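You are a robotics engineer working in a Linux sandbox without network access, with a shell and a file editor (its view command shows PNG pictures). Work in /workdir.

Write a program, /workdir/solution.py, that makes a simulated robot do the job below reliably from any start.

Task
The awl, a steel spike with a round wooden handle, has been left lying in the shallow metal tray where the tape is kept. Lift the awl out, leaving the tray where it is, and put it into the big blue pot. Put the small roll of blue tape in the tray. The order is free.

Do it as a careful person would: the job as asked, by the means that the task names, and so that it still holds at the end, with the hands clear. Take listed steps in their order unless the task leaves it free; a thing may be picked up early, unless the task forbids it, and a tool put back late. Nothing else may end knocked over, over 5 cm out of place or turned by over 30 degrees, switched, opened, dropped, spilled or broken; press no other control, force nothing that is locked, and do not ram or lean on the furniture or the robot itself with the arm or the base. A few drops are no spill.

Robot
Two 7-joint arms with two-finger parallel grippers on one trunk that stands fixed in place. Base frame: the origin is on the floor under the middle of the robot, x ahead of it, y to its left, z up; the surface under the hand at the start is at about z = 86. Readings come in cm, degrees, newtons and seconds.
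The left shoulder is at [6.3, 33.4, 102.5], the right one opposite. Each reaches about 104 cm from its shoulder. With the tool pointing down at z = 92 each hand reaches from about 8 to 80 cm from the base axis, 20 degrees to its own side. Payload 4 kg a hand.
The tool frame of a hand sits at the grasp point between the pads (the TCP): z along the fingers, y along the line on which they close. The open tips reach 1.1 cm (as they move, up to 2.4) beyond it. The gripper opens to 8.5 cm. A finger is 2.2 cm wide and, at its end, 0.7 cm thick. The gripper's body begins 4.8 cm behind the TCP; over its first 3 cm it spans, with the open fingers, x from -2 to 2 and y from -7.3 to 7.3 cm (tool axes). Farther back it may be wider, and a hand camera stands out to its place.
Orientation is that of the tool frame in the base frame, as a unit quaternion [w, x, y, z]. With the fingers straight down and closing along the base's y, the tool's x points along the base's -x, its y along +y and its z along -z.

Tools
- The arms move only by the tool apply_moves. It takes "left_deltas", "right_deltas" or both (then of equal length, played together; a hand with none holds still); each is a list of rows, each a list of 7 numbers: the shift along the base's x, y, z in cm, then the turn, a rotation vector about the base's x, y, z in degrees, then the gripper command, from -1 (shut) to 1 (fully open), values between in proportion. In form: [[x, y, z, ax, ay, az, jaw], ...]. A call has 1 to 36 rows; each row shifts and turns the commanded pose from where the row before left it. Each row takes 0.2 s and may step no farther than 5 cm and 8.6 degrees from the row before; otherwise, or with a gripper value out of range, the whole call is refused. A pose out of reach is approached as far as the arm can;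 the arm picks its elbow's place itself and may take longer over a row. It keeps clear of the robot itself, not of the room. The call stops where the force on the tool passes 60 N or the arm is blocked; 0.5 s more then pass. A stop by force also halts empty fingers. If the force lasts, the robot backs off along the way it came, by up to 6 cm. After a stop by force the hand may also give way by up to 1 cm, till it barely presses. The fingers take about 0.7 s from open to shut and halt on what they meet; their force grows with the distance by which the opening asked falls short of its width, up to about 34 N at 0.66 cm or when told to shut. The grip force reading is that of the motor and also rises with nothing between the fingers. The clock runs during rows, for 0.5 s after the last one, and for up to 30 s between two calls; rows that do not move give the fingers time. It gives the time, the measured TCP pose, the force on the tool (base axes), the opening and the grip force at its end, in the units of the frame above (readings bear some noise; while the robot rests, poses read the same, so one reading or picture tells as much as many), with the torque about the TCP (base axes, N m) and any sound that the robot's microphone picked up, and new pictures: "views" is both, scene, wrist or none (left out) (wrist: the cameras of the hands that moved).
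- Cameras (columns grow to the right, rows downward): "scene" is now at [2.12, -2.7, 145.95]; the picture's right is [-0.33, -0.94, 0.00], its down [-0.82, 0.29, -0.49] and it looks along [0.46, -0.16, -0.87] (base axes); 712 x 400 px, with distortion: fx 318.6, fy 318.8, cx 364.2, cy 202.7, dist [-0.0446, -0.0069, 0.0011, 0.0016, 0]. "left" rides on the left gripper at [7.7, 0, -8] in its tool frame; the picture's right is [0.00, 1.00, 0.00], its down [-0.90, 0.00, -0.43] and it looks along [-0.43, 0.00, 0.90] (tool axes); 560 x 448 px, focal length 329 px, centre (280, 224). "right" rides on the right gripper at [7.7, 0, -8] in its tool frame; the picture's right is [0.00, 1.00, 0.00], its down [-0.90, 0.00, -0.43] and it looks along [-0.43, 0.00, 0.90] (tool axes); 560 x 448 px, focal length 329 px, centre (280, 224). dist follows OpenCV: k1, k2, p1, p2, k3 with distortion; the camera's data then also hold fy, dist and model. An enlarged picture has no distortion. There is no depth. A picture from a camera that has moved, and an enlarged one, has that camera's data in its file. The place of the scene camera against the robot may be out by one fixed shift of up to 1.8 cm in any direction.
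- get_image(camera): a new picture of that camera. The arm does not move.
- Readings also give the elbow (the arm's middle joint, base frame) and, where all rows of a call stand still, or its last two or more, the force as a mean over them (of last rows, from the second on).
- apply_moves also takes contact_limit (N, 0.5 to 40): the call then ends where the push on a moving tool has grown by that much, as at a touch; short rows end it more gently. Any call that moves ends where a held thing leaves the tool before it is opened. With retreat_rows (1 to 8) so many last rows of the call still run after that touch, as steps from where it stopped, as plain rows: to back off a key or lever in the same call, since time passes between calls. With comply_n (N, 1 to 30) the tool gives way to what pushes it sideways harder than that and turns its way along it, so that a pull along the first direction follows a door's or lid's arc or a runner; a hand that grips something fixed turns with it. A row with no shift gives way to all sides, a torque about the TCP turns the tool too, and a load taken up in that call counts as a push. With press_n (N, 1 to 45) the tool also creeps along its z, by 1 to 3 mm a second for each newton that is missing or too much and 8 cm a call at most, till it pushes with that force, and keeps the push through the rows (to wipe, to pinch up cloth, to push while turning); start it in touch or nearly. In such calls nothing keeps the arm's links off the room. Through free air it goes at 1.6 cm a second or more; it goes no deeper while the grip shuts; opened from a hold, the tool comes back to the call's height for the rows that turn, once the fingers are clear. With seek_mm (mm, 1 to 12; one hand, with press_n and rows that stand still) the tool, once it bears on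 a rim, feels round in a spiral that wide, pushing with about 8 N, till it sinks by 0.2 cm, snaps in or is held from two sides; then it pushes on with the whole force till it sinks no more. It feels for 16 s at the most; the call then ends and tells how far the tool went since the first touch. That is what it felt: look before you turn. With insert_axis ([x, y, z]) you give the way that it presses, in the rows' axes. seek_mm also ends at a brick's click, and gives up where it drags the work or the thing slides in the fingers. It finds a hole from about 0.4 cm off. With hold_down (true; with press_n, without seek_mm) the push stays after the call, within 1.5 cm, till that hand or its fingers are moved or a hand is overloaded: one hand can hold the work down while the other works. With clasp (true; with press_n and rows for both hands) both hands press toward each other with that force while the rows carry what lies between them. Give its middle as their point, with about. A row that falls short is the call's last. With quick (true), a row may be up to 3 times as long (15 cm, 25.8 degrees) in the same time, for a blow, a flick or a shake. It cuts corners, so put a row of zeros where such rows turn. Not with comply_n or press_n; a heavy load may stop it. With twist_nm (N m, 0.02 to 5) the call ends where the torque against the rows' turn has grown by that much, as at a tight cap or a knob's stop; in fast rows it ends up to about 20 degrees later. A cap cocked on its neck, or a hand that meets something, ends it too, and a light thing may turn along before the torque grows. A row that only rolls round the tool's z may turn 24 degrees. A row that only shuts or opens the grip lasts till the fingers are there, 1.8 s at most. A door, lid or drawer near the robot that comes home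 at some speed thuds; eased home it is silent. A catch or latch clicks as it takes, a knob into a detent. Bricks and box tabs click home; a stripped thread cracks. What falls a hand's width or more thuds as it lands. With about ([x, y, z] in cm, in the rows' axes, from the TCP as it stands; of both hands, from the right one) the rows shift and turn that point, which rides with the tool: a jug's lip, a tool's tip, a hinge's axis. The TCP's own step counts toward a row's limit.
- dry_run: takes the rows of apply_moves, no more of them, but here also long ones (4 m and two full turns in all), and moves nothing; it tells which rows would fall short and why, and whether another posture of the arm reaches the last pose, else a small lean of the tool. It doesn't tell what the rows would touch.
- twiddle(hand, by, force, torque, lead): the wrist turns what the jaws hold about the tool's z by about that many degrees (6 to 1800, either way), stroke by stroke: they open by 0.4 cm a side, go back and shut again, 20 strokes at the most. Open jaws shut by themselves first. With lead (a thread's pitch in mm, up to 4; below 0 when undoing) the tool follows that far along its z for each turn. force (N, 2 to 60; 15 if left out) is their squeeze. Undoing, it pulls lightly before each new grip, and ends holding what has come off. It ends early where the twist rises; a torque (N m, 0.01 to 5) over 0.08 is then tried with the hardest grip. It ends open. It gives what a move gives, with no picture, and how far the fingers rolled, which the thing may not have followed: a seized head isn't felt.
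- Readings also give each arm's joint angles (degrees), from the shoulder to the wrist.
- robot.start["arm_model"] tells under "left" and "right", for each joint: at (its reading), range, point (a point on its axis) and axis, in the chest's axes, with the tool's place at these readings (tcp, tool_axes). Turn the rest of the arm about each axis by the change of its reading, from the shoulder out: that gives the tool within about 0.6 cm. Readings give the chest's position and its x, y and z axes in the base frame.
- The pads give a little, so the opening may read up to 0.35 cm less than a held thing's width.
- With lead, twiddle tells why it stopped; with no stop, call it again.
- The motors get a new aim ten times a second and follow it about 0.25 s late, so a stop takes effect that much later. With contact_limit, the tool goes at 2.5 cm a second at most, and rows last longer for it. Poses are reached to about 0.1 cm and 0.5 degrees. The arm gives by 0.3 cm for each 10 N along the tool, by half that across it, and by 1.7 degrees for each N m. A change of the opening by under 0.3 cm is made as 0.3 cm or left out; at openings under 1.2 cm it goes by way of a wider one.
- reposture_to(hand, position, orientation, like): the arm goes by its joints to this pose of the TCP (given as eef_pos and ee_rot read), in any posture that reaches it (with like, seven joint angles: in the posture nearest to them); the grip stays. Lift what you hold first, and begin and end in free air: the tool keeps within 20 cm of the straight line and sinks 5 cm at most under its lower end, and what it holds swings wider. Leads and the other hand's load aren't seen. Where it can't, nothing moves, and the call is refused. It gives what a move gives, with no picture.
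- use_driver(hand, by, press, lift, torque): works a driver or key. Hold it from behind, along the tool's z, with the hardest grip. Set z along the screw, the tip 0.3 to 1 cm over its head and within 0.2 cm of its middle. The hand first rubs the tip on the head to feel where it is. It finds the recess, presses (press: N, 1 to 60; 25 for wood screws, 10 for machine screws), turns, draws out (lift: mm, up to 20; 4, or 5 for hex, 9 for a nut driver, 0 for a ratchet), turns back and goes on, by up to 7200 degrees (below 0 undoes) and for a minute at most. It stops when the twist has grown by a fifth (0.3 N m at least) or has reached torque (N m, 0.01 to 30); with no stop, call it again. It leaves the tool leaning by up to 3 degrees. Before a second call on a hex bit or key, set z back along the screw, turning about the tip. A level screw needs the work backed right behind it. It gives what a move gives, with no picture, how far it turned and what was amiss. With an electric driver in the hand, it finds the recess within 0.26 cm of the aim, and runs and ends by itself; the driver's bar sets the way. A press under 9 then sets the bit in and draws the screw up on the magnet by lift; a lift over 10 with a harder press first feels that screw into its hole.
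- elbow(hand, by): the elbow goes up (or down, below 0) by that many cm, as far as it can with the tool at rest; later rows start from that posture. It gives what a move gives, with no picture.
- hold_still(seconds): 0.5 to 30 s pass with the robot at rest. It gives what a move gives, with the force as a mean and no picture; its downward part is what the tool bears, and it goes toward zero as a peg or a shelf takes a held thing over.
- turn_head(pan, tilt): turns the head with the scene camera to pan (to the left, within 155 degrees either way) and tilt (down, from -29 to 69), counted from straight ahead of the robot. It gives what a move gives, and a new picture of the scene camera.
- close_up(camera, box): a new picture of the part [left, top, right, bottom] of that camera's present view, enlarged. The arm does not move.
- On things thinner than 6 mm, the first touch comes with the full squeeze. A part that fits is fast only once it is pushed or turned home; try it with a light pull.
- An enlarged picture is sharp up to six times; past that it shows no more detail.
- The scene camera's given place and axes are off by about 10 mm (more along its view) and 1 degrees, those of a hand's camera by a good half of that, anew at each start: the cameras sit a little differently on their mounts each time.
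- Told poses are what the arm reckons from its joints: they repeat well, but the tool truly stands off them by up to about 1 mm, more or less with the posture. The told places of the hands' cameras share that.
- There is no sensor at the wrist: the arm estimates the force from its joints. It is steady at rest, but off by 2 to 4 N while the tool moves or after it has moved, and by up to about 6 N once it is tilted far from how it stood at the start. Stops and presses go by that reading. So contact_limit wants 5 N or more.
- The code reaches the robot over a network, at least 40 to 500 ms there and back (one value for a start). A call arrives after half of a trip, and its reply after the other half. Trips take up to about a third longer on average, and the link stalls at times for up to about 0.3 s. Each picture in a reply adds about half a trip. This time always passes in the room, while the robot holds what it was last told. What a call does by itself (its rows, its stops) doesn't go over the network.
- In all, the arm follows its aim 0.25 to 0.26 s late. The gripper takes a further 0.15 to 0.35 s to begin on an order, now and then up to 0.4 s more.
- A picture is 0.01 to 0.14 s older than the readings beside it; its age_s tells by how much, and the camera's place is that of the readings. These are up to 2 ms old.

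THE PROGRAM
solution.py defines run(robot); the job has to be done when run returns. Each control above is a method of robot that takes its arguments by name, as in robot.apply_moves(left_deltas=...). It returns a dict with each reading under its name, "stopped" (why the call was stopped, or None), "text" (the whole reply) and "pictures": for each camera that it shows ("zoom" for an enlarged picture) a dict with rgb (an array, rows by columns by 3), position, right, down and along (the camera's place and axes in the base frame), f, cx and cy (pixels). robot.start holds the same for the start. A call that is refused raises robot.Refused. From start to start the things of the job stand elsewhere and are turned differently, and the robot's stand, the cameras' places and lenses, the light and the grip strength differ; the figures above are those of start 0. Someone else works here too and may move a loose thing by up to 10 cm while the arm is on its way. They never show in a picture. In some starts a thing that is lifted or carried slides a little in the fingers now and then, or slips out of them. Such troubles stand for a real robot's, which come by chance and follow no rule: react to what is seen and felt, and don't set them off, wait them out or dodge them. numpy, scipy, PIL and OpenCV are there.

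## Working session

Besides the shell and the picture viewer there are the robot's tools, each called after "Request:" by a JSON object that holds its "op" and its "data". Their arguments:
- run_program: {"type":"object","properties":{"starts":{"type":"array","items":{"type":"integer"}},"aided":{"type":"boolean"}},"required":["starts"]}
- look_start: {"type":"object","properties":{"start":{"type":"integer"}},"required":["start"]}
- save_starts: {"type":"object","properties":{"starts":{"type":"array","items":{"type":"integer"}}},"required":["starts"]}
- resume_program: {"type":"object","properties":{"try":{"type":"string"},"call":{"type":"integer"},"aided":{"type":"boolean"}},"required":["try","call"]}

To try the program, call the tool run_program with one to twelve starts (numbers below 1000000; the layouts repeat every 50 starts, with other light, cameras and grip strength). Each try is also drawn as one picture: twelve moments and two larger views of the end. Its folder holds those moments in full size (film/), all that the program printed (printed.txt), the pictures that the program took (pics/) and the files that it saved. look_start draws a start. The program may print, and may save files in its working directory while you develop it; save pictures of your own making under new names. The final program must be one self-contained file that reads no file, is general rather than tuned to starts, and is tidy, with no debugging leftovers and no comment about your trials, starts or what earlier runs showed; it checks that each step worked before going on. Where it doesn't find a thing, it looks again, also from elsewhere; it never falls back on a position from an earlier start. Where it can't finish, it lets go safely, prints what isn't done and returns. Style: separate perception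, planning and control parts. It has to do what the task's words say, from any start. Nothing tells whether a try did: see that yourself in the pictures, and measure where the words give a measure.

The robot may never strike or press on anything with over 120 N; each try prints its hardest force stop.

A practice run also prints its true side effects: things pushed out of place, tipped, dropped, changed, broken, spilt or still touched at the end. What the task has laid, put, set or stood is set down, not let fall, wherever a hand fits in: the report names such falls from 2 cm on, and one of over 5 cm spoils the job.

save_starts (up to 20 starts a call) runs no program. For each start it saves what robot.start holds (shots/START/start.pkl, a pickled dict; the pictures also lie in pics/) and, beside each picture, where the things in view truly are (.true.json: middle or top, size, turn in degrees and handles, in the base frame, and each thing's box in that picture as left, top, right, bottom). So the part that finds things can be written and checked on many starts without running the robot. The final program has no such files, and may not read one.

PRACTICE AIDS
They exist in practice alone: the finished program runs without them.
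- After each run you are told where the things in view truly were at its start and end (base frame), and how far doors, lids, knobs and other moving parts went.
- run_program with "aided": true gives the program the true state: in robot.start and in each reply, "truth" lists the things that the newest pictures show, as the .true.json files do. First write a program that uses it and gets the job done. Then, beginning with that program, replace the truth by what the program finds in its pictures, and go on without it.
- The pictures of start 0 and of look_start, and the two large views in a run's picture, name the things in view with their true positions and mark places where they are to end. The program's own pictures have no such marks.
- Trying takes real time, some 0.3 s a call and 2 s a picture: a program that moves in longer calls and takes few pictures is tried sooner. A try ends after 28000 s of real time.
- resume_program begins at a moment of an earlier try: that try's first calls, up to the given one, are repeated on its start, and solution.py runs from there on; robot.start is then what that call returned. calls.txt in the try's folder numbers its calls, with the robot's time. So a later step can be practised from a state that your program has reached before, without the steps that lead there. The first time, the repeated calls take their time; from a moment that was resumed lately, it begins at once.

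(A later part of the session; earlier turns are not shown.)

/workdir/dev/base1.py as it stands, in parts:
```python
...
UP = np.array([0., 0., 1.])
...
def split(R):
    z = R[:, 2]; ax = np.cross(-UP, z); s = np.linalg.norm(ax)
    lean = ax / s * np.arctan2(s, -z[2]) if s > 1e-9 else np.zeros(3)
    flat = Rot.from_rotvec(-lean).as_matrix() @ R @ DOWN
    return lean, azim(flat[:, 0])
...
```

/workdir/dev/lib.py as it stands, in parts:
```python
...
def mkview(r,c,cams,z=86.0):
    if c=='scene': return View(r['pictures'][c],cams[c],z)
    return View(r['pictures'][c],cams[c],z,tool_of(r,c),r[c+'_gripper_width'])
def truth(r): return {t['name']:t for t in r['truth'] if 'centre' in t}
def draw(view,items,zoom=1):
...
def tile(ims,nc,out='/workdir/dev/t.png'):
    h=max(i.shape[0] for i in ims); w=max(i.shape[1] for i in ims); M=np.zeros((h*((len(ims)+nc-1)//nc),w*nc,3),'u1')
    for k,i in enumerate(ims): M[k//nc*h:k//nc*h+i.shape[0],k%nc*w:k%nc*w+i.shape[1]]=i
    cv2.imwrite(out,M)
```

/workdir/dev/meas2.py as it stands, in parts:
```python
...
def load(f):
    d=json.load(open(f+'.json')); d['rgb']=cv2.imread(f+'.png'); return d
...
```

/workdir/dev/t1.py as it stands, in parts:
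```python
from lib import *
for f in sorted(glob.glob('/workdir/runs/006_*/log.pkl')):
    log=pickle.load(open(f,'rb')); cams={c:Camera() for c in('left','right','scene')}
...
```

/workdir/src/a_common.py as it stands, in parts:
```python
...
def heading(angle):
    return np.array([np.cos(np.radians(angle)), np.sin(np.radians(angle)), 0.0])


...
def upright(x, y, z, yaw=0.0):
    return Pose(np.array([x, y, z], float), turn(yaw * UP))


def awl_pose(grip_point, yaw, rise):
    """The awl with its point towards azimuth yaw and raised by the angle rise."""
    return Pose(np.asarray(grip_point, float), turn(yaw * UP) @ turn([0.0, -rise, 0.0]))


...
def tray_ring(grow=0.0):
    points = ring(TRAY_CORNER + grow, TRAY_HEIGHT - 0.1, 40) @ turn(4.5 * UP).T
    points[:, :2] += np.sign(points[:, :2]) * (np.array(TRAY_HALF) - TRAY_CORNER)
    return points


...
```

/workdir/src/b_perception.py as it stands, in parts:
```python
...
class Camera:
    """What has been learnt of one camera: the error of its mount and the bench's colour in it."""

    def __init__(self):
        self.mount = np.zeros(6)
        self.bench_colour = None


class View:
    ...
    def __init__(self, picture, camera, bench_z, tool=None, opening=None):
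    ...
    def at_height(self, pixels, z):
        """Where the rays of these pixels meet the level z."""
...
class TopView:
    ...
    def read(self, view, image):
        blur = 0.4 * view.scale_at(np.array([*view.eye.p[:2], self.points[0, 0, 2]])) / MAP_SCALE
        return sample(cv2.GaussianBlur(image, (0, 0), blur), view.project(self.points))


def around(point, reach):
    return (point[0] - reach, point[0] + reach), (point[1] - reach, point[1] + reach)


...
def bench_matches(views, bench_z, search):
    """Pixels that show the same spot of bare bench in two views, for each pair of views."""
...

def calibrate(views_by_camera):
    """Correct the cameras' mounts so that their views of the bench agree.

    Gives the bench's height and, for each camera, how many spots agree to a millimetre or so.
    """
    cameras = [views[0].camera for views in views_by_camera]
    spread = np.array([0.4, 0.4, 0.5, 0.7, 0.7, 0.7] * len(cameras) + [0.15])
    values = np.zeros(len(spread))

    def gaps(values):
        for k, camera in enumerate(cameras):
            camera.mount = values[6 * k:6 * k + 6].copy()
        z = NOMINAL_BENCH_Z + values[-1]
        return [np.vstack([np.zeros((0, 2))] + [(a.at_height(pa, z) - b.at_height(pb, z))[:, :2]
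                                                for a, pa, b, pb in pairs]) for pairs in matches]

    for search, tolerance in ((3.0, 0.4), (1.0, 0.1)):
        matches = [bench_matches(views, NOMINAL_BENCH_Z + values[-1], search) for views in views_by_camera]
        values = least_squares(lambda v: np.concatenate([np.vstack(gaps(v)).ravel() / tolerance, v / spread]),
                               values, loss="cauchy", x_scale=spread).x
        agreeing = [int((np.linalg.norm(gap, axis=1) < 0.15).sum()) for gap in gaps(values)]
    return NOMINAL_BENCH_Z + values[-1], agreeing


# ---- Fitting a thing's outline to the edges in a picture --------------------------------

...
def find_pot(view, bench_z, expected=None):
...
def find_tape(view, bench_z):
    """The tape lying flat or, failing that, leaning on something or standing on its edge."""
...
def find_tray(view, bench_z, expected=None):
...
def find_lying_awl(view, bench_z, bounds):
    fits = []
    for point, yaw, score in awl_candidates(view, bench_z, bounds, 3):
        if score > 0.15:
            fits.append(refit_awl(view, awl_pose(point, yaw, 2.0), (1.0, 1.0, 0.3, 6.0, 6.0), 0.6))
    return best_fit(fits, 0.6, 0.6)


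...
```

```bash
cd /workdir && cat solution.py | sed -n 75,200p; ls runs; ls runs/006_start2; python3 - <<'E'
import pickle
log=pickle.load(open('runs/006_start2/log.pkl','rb'))
for n,t,r in log: print(n,t,list(r.get('pictures',{}).keys()),[x['name'] for x in r.get('truth',[])][:3] if 'truth' in r else None)
r=log[0][2]
print(r.keys()); print(r['arm_model']); 
print(r['truth'][:6])
E
```

```text
def run(robot):
    L = Link(robot); left, right = Arm(L, 'left'), Arm(L, 'right')
    try: job(L, left, right)
    finally:
        pickle.dump(L.log, open('log.pkl', 'wb'))
        print('\n' * 1500)


def leaned(yaw, deg):
    return rot(np.cross(-UP, -heading(yaw)), deg) @ join(np.zeros(3), yaw)
def both(L, left, right, lw, rw, tag):
    a, b = left.rows(lw), right.rows(rw); n = max(len(a), len(b))
    a += [[0] * 6 + [1]] * (n - len(a)); b += [[0] * 6 + [1]] * (n - len(b))
    L.call('apply_moves', tag, left_deltas=a, right_deltas=b, views='wrist')
def job(L, left, right):
    L.call('turn_head', 'head', pan=0, tilt=52)
    Z = np.zeros(3)
    both(L, left, right, [(np.array([38, 24, 112.]), leaned(50, 20))], [(np.array([38, -24, 112.]), leaned(-50, 20))], 'cal')
    both(L, left, right, [(np.array([38, 30, 110.]), leaned(140, -12))], [(np.array([38, -26, 110.]), leaned(-140, -12))], 'cal')
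    left.go([(np.array([33, 44, 113.]), join(Z, 110))], 'park', views='scene')
    def awl():
        a = L.truth('awl')
        d = heading(a['yaw']) * np.cos(np.radians(7.2)) + UP * np.sin(np.radians(7.2))
        return np.array(a['centre']) + 6.8 * d, d, a['yaw']
    tip, d, yaw = awl()
    right.go([(tip - 10.7 * d + 13 * UP, join(Z, yaw))], 'look awl', views='wrist')
    right.jaw = 3.7 / 4.25 - 1
    for k in range(4):
        tip, d, yaw = awl()
        R = leaned(yaw, -20)
        g = tip - 10.8 * d - 1.5 * R[:, 2]
        right.go([(g + 3.5 * UP, R)], 'hover awl', views='wrist')
        if np.linalg.norm(awl()[0] - tip) < 0.25: break
    right.go([(g, R)], 'down awl', step=0.7, contact_limit=8, views='wrist')
    right.grip(0, 'shut awl', views='wrist')
    tip_t, d_t = right.R.T @ (tip - right.pos), right.R.T @ d
    right.go([(g + 4 * UP, R)], 'lift awl', step=1.5, views='wrist')
    def hold(tip, az, phi):
        dd = -UP * np.cos(np.radians(phi)) + heading(az) * np.sin(np.radians(phi))
        Rr = rot(UP, az - yaw) @ R
        dn = Rr @ d_t
        Rr = rot(np.cross(dn, dd), np.degrees(np.arccos(dn @ dd))) @ Rr
        return tip - Rr @ tip_t, Rr
    pot = lambda: np.array([*L.truth('slop pot')['centre'][:2], TABLE])
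    c = pot(); az = -120
    right.go([(g + 14 * UP, join(Z, yaw))], 'rise awl', step=2)
    right.go([hold(pot() + 14 * UP + 12 * heading(az), az, 50)], 'carry awl', step=2, views='both')
    if right.width > 2:
        for k in range(4):
            c = pot()
            right.go([hold(c + 12 * UP + 3 * heading(az), az, 40)], 'over pot', step=2, views='both')
            if np.linalg.norm(pot() - c) < 0.25: break
        right.go([hold(c + 1.0 * UP + 4.0 * heading(az), az, 40)], 'in pot', step=1, views='both', contact_limit=8)
    right.grip(3.6, 'open awl')
    right.go([(right.pos - 3 * right.R[:, 2], right.R), (right.pos - 3 * right.R[:, 2] + 6 * UP, right.R)], 'out', step=1.5)
    right.jaw = 1.0
    right.go([(c + 22 * UP, leaned(az, 12))], 'check awl', views='wrist')
    right.go([(np.array([32, -38, 115.]), join(Z, -110))], 'park', views='scene')
    tape = lambda: np.array(L.truth('insulating tape')['centre'])
    t = tape()
    yaw = azim(t - left.shoulder) + 70
    left.go([(t + 13 * UP, join(Z, yaw))], 'look tape', views='wrist')
    for k in range(4):
        t = tape()
        g = np.array([t[0], t[1], TABLE + 2.0])
        left.go([(g + 3 * UP, join(Z, yaw))], 'hover tape', views='wrist')
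        if np.linalg.norm(tape() - t) < 0.25: break
    left.go([(g, join(Z, yaw))], 'down tape', step=1, contact_limit=8, views='wrist')
    left.grip(0, 'shut tape', views='wrist')
    left.go([(g + 4 * UP, join(Z, yaw))], 'lift tape', step=1.5, views='wrist')
    tray = lambda: np.array([*L.truth('scrap tray')['centre'][:2], g[2] + 0.5])
    left.go([(tray() + 4.5 * UP + [7, 0, 0], join(Z, 0))], 'carry tape', step=2, views='both')
    if left.width > 5:
        for k in range(4):
            p = tray()
            left.go([(p + 3 * UP, join(Z, 0))], 'over tray', views='wrist')
            if np.linalg.norm(tray() - p) < 0.25: break
        left.go([(p, join(Z, 0))], 'set tape', step=1, contact_limit=8, views='wrist')
        left.grip(7.2, 'open tape')
        left.go([(p + 13 * UP, join(Z, 0))], 'check tape', views='both')
003_start0
004_start0
005_start1
006_start1
006_start11
006_start2
006_start3
006_start4
006_start5
006_start6
006_start7
006_start8
006_start9
cal.pkl
calls.txt
film
film.png
log.pkl
pics
printed.txt
solution.py
0 start ['scene', 'right', 'left'] ['awl', 'slop pot', 'insulating tape']
1 head ['scene'] ['awl', 'slop pot', 'insulating tape']
2 cal ['right', 'left'] ['awl', 'slop pot', 'insulating tape']
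3 cal ['right', 'left'] ['awl', 'slop pot', 'insulating tape']
4 park ['scene'] ['awl', 'slop pot', 'insulating tape']
5 look awl ['right'] ['awl', 'slop pot', 'insulating tape']
6 hover awl ['right'] ['awl', 'slop pot', 'insulating tape']
7 down awl ['right'] ['awl', 'slop pot', 'insulating tape']
8 shut awl ['right'] ['awl', 'slop pot', 'insulating tape']
9 lift awl ['right'] ['awl', 'slop pot', 'insulating tape']
10 rise awl [] ['awl', 'slop pot', 'insulating tape']
11 carry awl ['scene', 'right'] ['awl', 'slop pot', 'insulating tape']
12 over pot ['scene', 'right'] ['awl', 'slop pot', 'insulating tape']
13 in pot ['scene', 'right'] ['awl', 'slop pot', 'insulating tape']
14 open awl [] ['awl', 'slop pot', 'insulating tape']
15 out [] ['awl', 'slop pot', 'insulating tape']
16 check awl ['right'] ['awl', 'slop pot', 'insulating tape']
17 park ['scene'] ['awl', 'slop pot', 'insulating tape']
18 look tape ['left'] ['awl', 'slop pot', 'insulating tape']
19 hover tape ['left'] ['awl', 'slop pot', 'insulating tape']
20 down tape ['left'] ['awl', 'slop pot', 'insulating tape']
21 shut tape ['left'] ['awl', 'slop pot', 'insulating tape']
22 lift tape ['left'] ['awl', 'slop pot', 'insulating tape']
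23 carry tape ['scene', 'left'] ['awl', 'slop pot', 'insulating tape']
24 over tray ['left'] ['awl', 'slop pot', 'insulating tape']
25 set tape ['left'] ['awl', 'slop pot', 'insulating tape']
26 open tape [] ['awl', 'slop pot', 'insulating tape']
27 check tape ['scene', 'left'] ['awl', 'slop pot', 'insulating tape']
dict_keys(['stopped', 'text', 'time', 'left_eef_pos', 'left_ee_rot', 'left_ft_force', 'left_wrist_torque', 'left_gripper_width', 'left_finger_force', 'left_joint angles', 'left_elbow', 'right_eef_pos', 'right_ee_rot', 'right_ft_force', 'right_wrist_torque', 'right_gripper_width', 'right_finger_force', 'right_joint angles', 'right_elbow', 'chest position', 'chest axes', 'head pan, tilt', 'truth', 'pictures', 'arm_model'])
{'left': {'at': [-2.95, 11.51, -30.68, 75.9, 5.82, 94.12, 153.24], 'range': [[-175.0, 175.0], [-126.0, 126.0], [-175.0, 175.0], [2.0, 145.0], [-175.0, 175.0], [-117.0, 117.0], [-175.0, 175.0]], 'point': [[6.0, 33.0, -12.84], [5.97, 33.54, 0.0], [10.13, 34.39, 20.62], [14.03, 34.04, 41.3], [32.3, 24.11, 42.87], [41.72, 19.33, 43.63], [41.72, 19.3, 26.89]], 'axis': [[0.0, 0.0, -1.0], [-0.0515, 0.9987, 0.0], [0.1992, 0.0103, 0.9799], [0.4551, 0.8846, -0.1018], [0.8903, -0.4497, 0.0724], [0.4509, 0.8926, -0.0006], [0.0002, -0.0008, -1.0]], 'slides': [False, False, False, False, False, False, False], 'tcp': [41.72, 19.29, 12.68], 'tool_axes': [[-1.0, 0.0007, -0.0002], [0.0007, 1.0, -0.0008], [0.0002, -0.0008, -1.0]]}, 'right': {'at': [30.48, 5.93, -2.94, 66.65, 0.35, 107.29, 146.8], 'range': [[-175.0, 175.0], [-126.0, 126.0], [-175.0, 175.0], [2.0, 145.0], [-175.0, 175.0], [-117.0, 117.0], [-175.0, 175.0]], 'point': [[6.0, -33.0, -12.84], [6.27, -33.46, 0.0], [8.47, -32.91, 20.93], [9.99, -31.28, 41.85], [26.26, -19.83, 48.1], [34.7, -14.26, 51.27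], [34.73, -14.23, 34.53]], 'axis': [[0.0, 0.0, 1.0], [-0.5072, 0.8618, 0.0], [-0.089, -0.0524, -0.9947], [-0.5505, 0.8349, 0.0053], [-0.7974, -0.5239, -0.2995], [-0.5489, 0.8359, -0.0006], [-0.0024, -0.0009, 1.0]], 'slides': [False, False, False, False, False, False, False], 'tcp': [34.76, -14.22, 20.32], 'tool_axes': [[-1.0, -0.0016, -0.0024], [-0.0016, 1.0, 0.0009], [0.0024, 0.0009, -1.0]]}}
[{'name': 'awl', 'centre': [39.6, 7.0, 88.1], 'size': [13.6, 2.6, 2.6], 'yaw': -91.0, 'tilt': 11, 'foot_top_z': [86.0, 90.3]}, {'name': 'slop pot', 'centre': [42.1, -22.9, 91.0], 'size': [11.6, 11.3, 10.0], 'yaw': -99.0, 'tilt': 0, 'foot_top_z': [86.0, 96.0]}, {'name': 'insulating tape', 'centre': [38.7, 22.5, 86.9], 'size': [6.2, 6.2, 1.9], 'yaw': -159.0, 'tilt': 0, 'foot_top_z': [86.0, 87.9]}, {'name': 'scrap tray', 'top': [39.0, 10.0, 86.4], 'size': [11.4, 7.9], 'yaw': -90.0}, {'name': 'scrap tray', 'centre': [39.0, 10.0, 87.1], 'size': [12.0, 8.5, 2.2], 'yaw': -90.0, 'tilt': 0, 'foot_top_z': [86.0, 88.2]}, {'name': 'wire brush', 'centre': [54.6, 3.0, 87.8], 'size': [26.6, 3.0, 4.0], 'yaw': -87.0, 'tilt': 178, 'foot_top_z': [85.5, 90.1], 'handles': [[54.1, 10.6, 86.6]]}]
```

```bash
cd /workdir/dev && cat > t2.py <<'E'
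from lib import *
def load(f):
    log=pickle.load(open(f,'rb')); z,cal=pickle.load(open(f.replace('log.pkl','cal.pkl'),'rb'))
    cams={c:Camera() for c in('left','right','scene')}
    for c in ('left','right'): cams[c].mount,cams[c].bench_colour=cal[c]
    return log,z,cams
def awl_true(a):
    t=a['tilt']; 
    d=heading(a['yaw'])*np.cos(np.radians(7.2))+UP*np.sin(np.radians(7.2))
    return np.array(a['centre'])-4.0*d
def rep(fit,tr):
    if fit is None: return 'NONE'.ljust(34)
    return (str((fit.pose.p-tr).round(2).tolist())+' s%.2f v%.2f'%(fit.support,fit.seen)).ljust(34)
if __name__=='__main__':
  for f in sorted(glob.glob('/workdir/runs/006_*/log.pkl')):
    log,z,cams=load(f)
    for n,t,r in log[:5]:
        if 'scene' in r['pictures'] and t!='start':
            v=mkview(r,'scene',cams,z); T=truth(r); t0=time.time()
            pot=find_pot(v,z); t1=time.time(); tape=find_tape(v,z); t2=time.time(); tray=find_tray(v,z); t3=time.time()
            awl=find_lying_awl(v,z,around(tray.pose.p,14)) if tray else None; t4=time.time()
            print(f.split('/')[-2][4:],t,'pot',rep(pot,np.array(T['slop pot']['centre'])-5*UP) if 'slop pot' in T else pot,'tape',rep(tape,np.array(T['insulating tape']['centre'])) if 'insulating tape' in T else tape,'tray',rep(tray,np.array(T['scrap tray']['centre'])-1.1*UP),'awl',rep(awl,awl_true(T['awl'])),np.diff([t0,t1,t2,t3,t4]).round(1))
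E
python3 t2.py
```

```text
start1 head pot [0.89, 1.41, 0.06] s0.98 v1.00     tape [1.05, 0.56, 0.12] s1.00 v1.00     tray [0.55, 0.62, 0.06] s0.78 v1.00     awl [1.26, 0.79, 0.03] s0.71 v1.00     [0.  0.  0.3 0.2]
start1 park pot [0.9, 1.42, 0.06] s0.98 v1.00      tape [1.06, 0.56, 0.12] s1.00 v1.00     tray [0.55, 0.63, 0.06] s0.82 v1.00     awl [1.26, 0.79, 0.03] s0.73 v1.00     [0.  0.  0.3 0.2]
start11 head pot NONE                               tape [0.66, 2.37, 0.28] s1.00 v1.00     tray NONE                               awl NONE                               [0.  0.  0.3 0. ]
start11 park pot NONE                               tape [0.66, 2.37, 0.28] s1.00 v1.00     tray NONE                               awl NONE                               [0.  0.  0.3 0. ]
start2 head pot NONE                               tape [1.17, -0.58, 0.23] s1.00 v1.00    tray [-28.96, 22.27, -0.01] s0.61 v0.46 awl NONE                               [0.  0.  0.3 0.2]
start2 park pot NONE                               tape [1.16, -0.58, 0.23] s1.00 v1.00    tray NONE                               awl NONE                               [0.  0.  0.3 0. ]
start3 head pot [0.71, 2.44, 0.09] s0.92 v1.00     tape [2.24, 2.57, 0.22] s1.00 v1.00     tray NONE                               awl NONE                               [0.  0.  0.3 0. ]
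start3 park pot [0.66, 2.45, 0.09] s0.84 v1.00     tape [2.21, 2.57, 0.22] s1.00 v1.00     tray NONE                               awl NONE                               [0.  0.  0.3 0. ]
start4 head pot [-0.98, 0.27, -0.16] s0.60 v1.00   tape [-1.39, 1.07, 0.06] s0.99 v1.00    tray NONE                               awl NONE                               [0.  0.  0.3 0. ]
start4 park pot NONE                               tape [-1.39, 1.07, 0.06] s1.00 v1.00    tray NONE                               awl NONE                               [0.  0.  0.3 0. ]
start5 head pot NONE                               tape [1.86, 1.2, 0.35] s0.95 v1.00      tray NONE                               awl NONE                               [0.  0.  0.3 0. ]
start5 park pot NONE                               tape [1.86, 1.19, 0.35] s0.97 v1.00     tray NONE                               awl NONE                               [0.  0.  0.3 0. ]
start6 head pot [0.83, 2.24, 0.02] s0.82 v1.00     tape [0.44, 2.46, 0.15] s1.00 v1.00     tray [-0.01, 2.37, 0.02] s0.60 v1.00    awl [0.8, 2.37, 0.01] s0.93 v1.00      [0.  0.  0.3 0.2]
start6 park pot [0.81, 2.27, 0.02] s0.82 v1.00     tape [0.39, 2.48, 0.15] s1.00 v1.00     tray NONE                               awl NONE                               [0.  0.  0.3 0. ]
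start7 head pot NONE                               tape [-1.93, 0.48, 0.12] s1.00 v1.00    tray NONE                               awl NONE                               [0.  0.  0.3 0. ]
start7 park pot NONE                               tape [-1.92, 0.49, 0.12] s1.00 v1.00    tray NONE                               awl NONE                               [0.  0.  0.3 0. ]
start8 head pot NONE                               tape [0.46, 0.03, 0.29] s1.00 v1.00     tray NONE                               awl NONE                               [0.  0.  0.3 0. ]
start8 park pot NONE                               tape [0.45, 0.03, 0.29] s1.00 v1.00     tray NONE                               awl NONE                               [0.  0.  0.3 0. ]
start9 head pot [1.2, 2.63, -0.07] s0.92 v1.00     tape [0.22, 2.47, 0.13] s1.00 v1.00     tray NONE                               awl NONE                               [0.  0.  0.3 0. ]
start9 park pot [1.2, 2.64, -0.07] s0.92 v1.00     tape [0.22, 2.48, 0.13] s1.00 v1.00     tray NONE                               awl NONE                               [0.  0.  0.3 0. ]
```

```bash
cd /workdir/dev && cat > t3.py <<'E'
from t2 import *
ims=[]
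for s in (2,5):
    log,z,cams=load(f'/workdir/runs/006_start{s}/log.pkl'); r=log[4][2]; v=mkview(r,'scene',cams,z)
    sl=(slice(60,300),slice(200,600))
    up=lambda a: cv2.resize(a[sl],None,fx=2,fy=2,interpolation=cv2.INTER_CUBIC)
    ims+= [up(r['pictures']['scene']['rgb'][...,::-1].copy()), up(cv2.applyColorMap(np.clip((v.blueness+0.3)/2*255,0,255).astype('u1'),cv2.COLORMAP_TURBO))]
tile(ims,2)
E
python3 t3.py
```

```text
(no output)
```

View /workdir/dev/t.png

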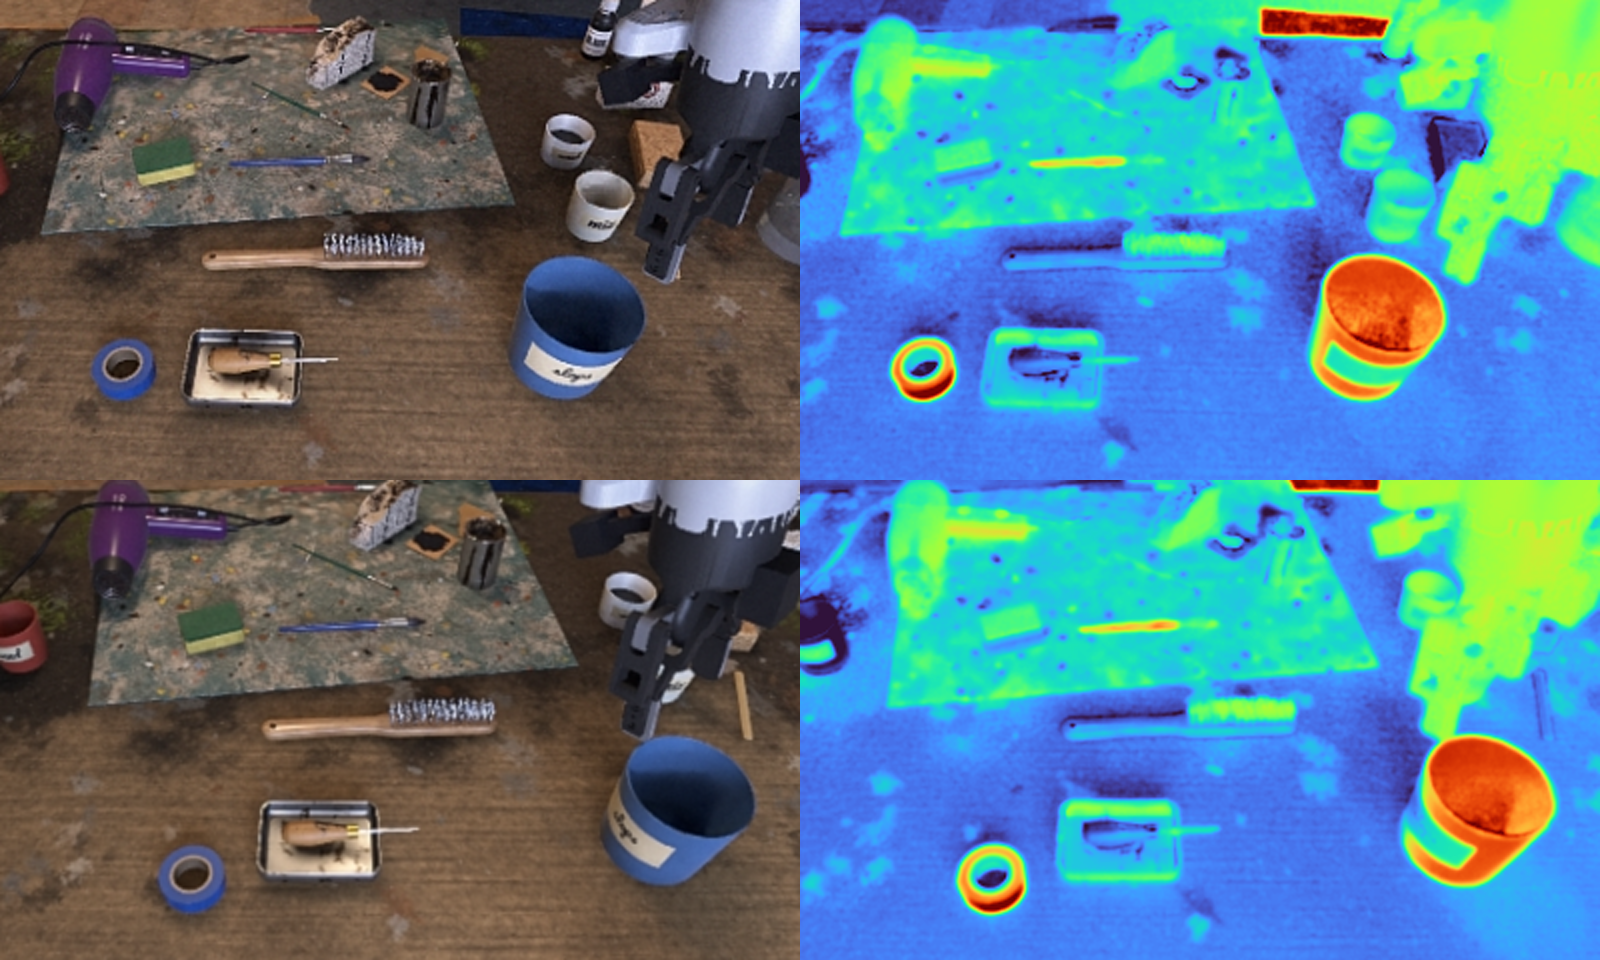

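```bash
cd /workdir/dev && cat > t3.py <<'E'
import lib
from t2 import *
orig=lib.best_fit
last=[]
def spy(fits,s,v):
    last[:]=fits; return orig(fits,s,v)
lib.best_fit=spy
ims=[]
for s in (2,5,7,11):
    log,z,cams=load(f'/workdir/runs/006_start{s}/log.pkl'); r=log[4][2]; v=mkview(r,'scene',cams,z)
    items=[]
    find_pot(v,z); print([(f.pose.p.round(1),round(f.support,2)) for f in last]); items+=[(f.pose,POT_POINTS) for f in last]
    find_tray(v,z); print([(f.pose.p.round(1),round(f.support,2),round(f.seen,2)) for f in last]); items+=[(f.pose,tray_ring()) for f in last]
    im=draw(v,items,3); ims.append(im[3*150:3*300,3*230:3*600])
tile(ims,2)
E
python3 t3.py
```

```text
[(array([ 41.5, -25.1,  86. ]), np.float64(0.55))]
[(array([15.3, -7.8, 86. ]), np.float64(0.37), np.float64(0.71)), (array([15.4, -5.1, 86. ]), np.float64(0.39), np.float64(0.71)), (array([ 15.2, -10.5,  86. ]), np.float64(0.37), np.float64(0.7)), (array([38.8,  8.6, 86. ]), np.float64(0.49), np.float64(1.0))]
[(array([ 41.2, -34.1,  86.1]), np.float64(0.57))]
[(array([40. ,  0.8, 86.1]), np.float64(0.41), np.float64(1.0)), (array([16.5,  2.3, 86.1]), np.float64(0.54), np.float64(0.71)), (array([ 16.5, -11.3,  86.1]), np.float64(0.38), np.float64(0.71)), (array([16.6, 19.8, 86.1]), np.float64(0.51), np.float64(0.74))]
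[(array([ 34.8, -27.8,  86. ]), np.float64(0.55))]
[(array([41.4,  5.3, 86. ]), np.float64(0.54), np.float64(1.0)), (array([ 78. , -36.5,  86. ]), np.float64(0.41), np.float64(1.0)), (array([ 36.9, -27.6,  86. ]), np.float64(0.36), np.float64(1.0)), (array([ 64.5, -38.2,  86. ]), np.float64(0.37), np.float64(1.0))]
[(array([ 33. , -46.1,  86. ]), np.float64(0.54))]
[(array([34.2,  1.8, 86. ]), np.float64(0.53), np.float64(1.0)), (array([ 10. , -42.6,  86. ]), np.float64(0.37), np.float64(0.41)), (array([ 70.2, -41.2,  86. ]), np.float64(0.39), np.float64(1.0)), (array([ 10. , -45.1,  86. ]), np.float64(0.34), np.float64(0.41))]
```

View /workdir/dev/t.png

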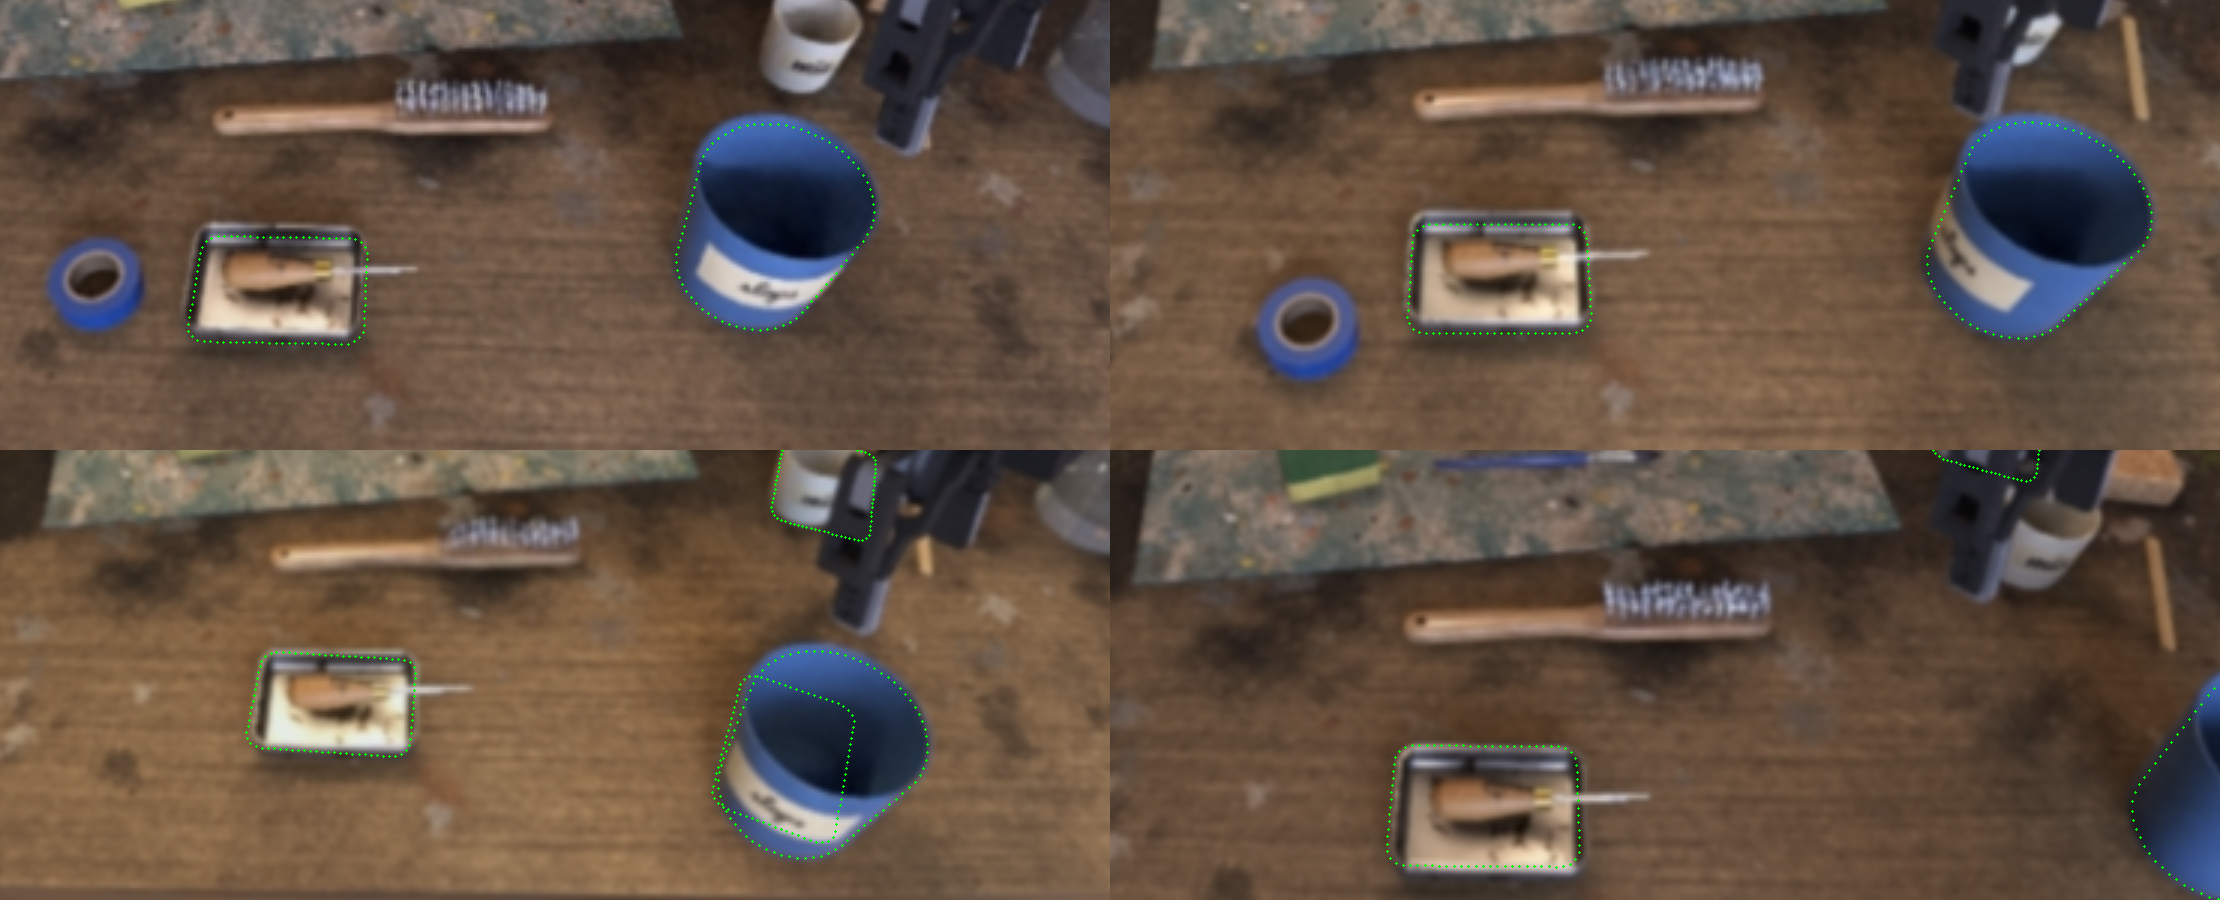

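```bash
cd /workdir/dev && python3 - <<'E'
import re
p='/workdir/src/b_perception.py'; s=open(p).read()
a=s.index('def calibrate('); b=s.index('# ---- Fitting a thing')
s=s[:a]+'''def calibrate(views):
    """Correct the cameras' mounts so that their views of the bench agree.

    Gives the bench's height and, for each camera, how many spots agree with another view.
    """
    cameras = list(dict.fromkeys(view.camera for view in views))
    spread = np.concatenate([camera.spread for camera in cameras] + [[0.15]])
    values = np.zeros(len(spread))

    def gaps(values):
        for k, camera in enumerate(cameras):
            camera.mount = values[6 * k:6 * k + 6].copy()
        z = NOMINAL_BENCH_Z + values[-1]
        return [(a.at_height(pa, z) - b.at_height(pb, z))[:, :2] for a, pa, b, pb in matches]

    for search, tolerance in ((5.0, 0.5), (1.0, 0.1)):
        matches = bench_matches(views, NOMINAL_BENCH_Z + values[-1], search)
        values = least_squares(lambda v: np.concatenate([gap.ravel() / tolerance for gap in gaps(v)] + [v / spread]),
                               values, loss="cauchy", x_scale=spread).x
    agreeing = dict.fromkeys(cameras, 0)
    for gap, (a, _, b, _) in zip(gaps(values), matches):
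        for camera in {a.camera, b.camera}:
            agreeing[camera] += int((np.linalg.norm(gap, axis=1) < 0.15).sum())
    return NOMINAL_BENCH_Z + values[-1], agreeing


'''+s[b:]
s=s.replace('''    def __init__(self):
        self.mount = np.zeros(6)
''','''    def __init__(self, doubt):
        self.spread = doubt * np.array([0.4, 0.4, 0.5, 0.7, 0.7, 0.7])
        self.mount = np.zeros(6)
''')
open(p,'w').write(s)
E
cat > t1.py <<'E'
from lib import *
for f in sorted(glob.glob('/workdir/runs/006_*/log.pkl')):
    log=pickle.load(open(f,'rb')); cams={'left':Camera(1),'right':Camera(1),'scene':Camera(3)}
    rs=[r for n,t,r in log if t in('start','cal')]
    t0=time.time()
    z,ag=calibrate([mkview(r,c,cams) for r in rs for c in('left','right')]+[mkview(log[1][2],'scene',cams)])
    old=pickle.load(open(f.replace('log.pkl','cal.pkl'),'rb'))
    print(f.split('/')[-2],round(z,2),list(ag.values()),(cams['left'].mount-old[1]['left'][0]).round(2),(cams['right'].mount-old[1]['right'][0]).round(2),cams['scene'].mount.round(1),round(time.time()-t0,1))
    pickle.dump((z,{c:(v.mount,v.bench_colour) for c,v in cams.items()}),open(f.replace('log.pkl','cal2.pkl'),'wb'))
E
python3 t1.py
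sed -i "s/cal.pkl/cal2.pkl/; s/cams={c:Camera() for/cams={c:Camera(1) for/; s/for c in ('left','right'): cams/for c in cams: cams/" t2.py; python3 t2.py | grep park
```

```text
006_start1 85.91 [1181, 1063, 1148] [ 0.03 -0.1  -0.05 -0.12 -0.12  0.03] [ 0.04 -0.05 -0.09 -0.06 -0.07  0.08] [-0.1  0.8 -1.7  0.1  0.8 -0. ] 1.5
006_start11 85.95 [856, 1400, 1178] [ 0.09 -0.06 -0.02 -0.06 -0.19  0.02] [-0.04 -0.06 -0.04 -0.07  0.07 -0.05] [ 1.1  0.8  1.7  0.4  0.2 -0.9] 1.4
006_start2 86.01 [969, 1068, 1128] [ 0.02 -0.04  0.02 -0.05 -0.05  0.06] [ 0.06  0.07  0.08  0.08 -0.15  0.17] [-1.   0.4  2.1 -0.3 -0.6 -1.5] 1.4
006_start3 86.06 [1349, 1078, 1244] [-0.04  0.06  0.03  0.08  0.11 -0.15] [ 0.    0.07  0.04  0.1  -0.08  0.19] [ 1.8  1.1 -1.  -0.   0.3 -0.9] 1.6
006_start4 86.05 [1130, 984, 1133] [-0.04  0.09  0.11  0.12  0.15 -0.02] [ 0.04  0.15  0.15  0.19 -0.08  0.11] [0.7 0.3 1.8 1.  0.1 0.4] 1.5
006_start5 85.97 [1375, 1078, 1195] [-0.03  0.08  0.17  0.09  0.22 -0.37] [ 0.1   0.31  0.04  0.52 -0.25  0.37] [ 0.3  0.7  1.  -0.9  0.4 -0.4] 1.6
006_start6 86.0 [985, 1099, 1133] [ 0.07 -0.06  0.01 -0.06 -0.13  0.08] [ 0.04 -0.01 -0.04 -0.04 -0.06  0.08] [ 1.1  0.9 -0.6  0.2  1.   0.3] 1.6
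006_start7 85.99 [954, 798, 983] [-0.06  0.03  0.01  0.04  0.12 -0.08] [-0.08 -0.03 -0.02 -0.03  0.16 -0.19] [ 0.6 -0.9  2.3  0.7 -0.7 -0.4] 1.3
006_start8 85.93 [880, 1406, 1288] [-0.04  0.03  0.08  0.    0.16 -0.3 ] [-0.19 -0.07  0.16  0.04  0.29 -0.22] [ 0.2  1.2  1.   0.9 -1.  -1. ] 1.5
006_start9 86.0 [1340, 1134, 1344] [ 0.08 -0.03  0.06  0.02 -0.14  0.17] [-0.03  0.05 -0.07  0.03  0.05 -0.03] [ 0.8  0.2 -0.3 -0.3  1.8  0.8] 1.6
start1 park pot [-0.08, -0.27, -0.09] s0.91 v1.00  tape [0.07, 0.03, 0.03] s1.00 v1.00     tray NONE                               awl NONE                               [0.  0.  0.3 0. ]
start11 park pot [-0.16, -0.19, -0.05] s0.78 v1.00  tape [-0.02, -0.06, 0.07] s1.00 v1.00   tray NONE                               awl NONE                               [0.  0.  0.3 0. ]
start2 park pot [-0.13, 0.03, 0.01] s0.84 v1.00    tape [-0.03, 0.0, 0.12] s1.00 v1.00     tray [-0.73, -0.04, 0.01] s0.68 v1.00   awl [0.04, 0.16, -0.03] s0.92 v1.00    [0.  0.  0.3 0.3]
start3 park pot [-0.18, -0.04, 0.06] s0.81 v1.00   tape [-0.04, 0.11, 0.17] s1.00 v1.00    tray NONE                               awl NONE                               [0.  0.  0.3 0. ]
start4 park pot [-0.13, 0.1, 0.05] s0.74 v1.00     tape [0.06, -0.08, 0.18] s1.00 v1.00    tray [-0.06, 0.01, 0.05] s0.66 v1.00    awl [0.28, 0.08, 0.01] s0.73 v1.00     [0.  0.  0.3 0.3]
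start5 park pot [-0.08, -0.09, -0.03] s0.80 v1.00  tape [0.05, 0.01, 0.15] s1.00 v1.00     tray [-0.61, -0.0, -0.03] s0.65 v1.00   awl [0.18, -0.0, -0.02] s0.80 v1.00    [0.  0.  0.3 0.3]
start6 park pot [-0.12, -0.08, -0.0] s0.80 v1.00   tape [-0.08, 0.03, 0.11] s1.00 v1.00    tray NONE                               awl NONE                               [0.  0.  0.3 0. ]
start7 park pot [-0.07, -0.03, -0.01] s0.78 v1.00  tape [0.02, 0.17, 0.09] s1.00 v1.00     tray NONE                               awl NONE                               [0.  0.  0.3 0. ]
start8 park pot [-0.09, -0.01, -0.07] s0.85 v1.00  tape [-0.06, 0.06, 0.05] s1.00 v1.00    tray [-0.44, 0.02, -0.07] s0.61 v1.00   awl [0.27, 0.14, -0.11] s0.65 v1.00    [0.  0.  0.3 0.3]
start9 park pot [-0.07, -0.18, -0.0] s0.88 v1.00   tape [0.06, -0.05, 0.14] s1.00 v1.00    tray [-0.36, -0.01, -0.0] s0.65 v1.00   awl [0.13, -0.03, -0.03] s0.88 v1.00   [0.  0.  0.3 0.3]
```

```bash
cd /workdir/dev && cat > t3.py <<'E'
from t2 import *
ims=[]
def cm(a,lo,hi): return cv2.applyColorMap(np.clip((a-lo)/(hi-lo)*255,0,255).astype('u1'),cv2.COLORMAP_TURBO)
for s,tags in ((2,('look awl','hover awl','over tray')),(7,('look awl',))):
    log,z,cams=load(f'/workdir/runs/006_start{s}/log.pkl')
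    for tag in tags:
        r=[r for n,t,r in log if t==tag][0]; c=[k for k in r['pictures'] if k!='scene'][0]; v=mkview(r,c,cams,z); T=truth(r)
        tr=upright(*T['scrap tray']['centre'][:2],z,T['scrap tray']['yaw'])
        a=awl_pose(awl_true(T['awl']),T['awl']['yaw'],7.2)
        ims+=[draw(v,[(tr,tray_ring()),(a,HANDLE_POINTS)]),cm(v.blueness,-0.5,1.0),cm(v.woodiness,-1,1.5)]
tile(ims,3)
E
python3 t3.py
```

```text
(no output)
```

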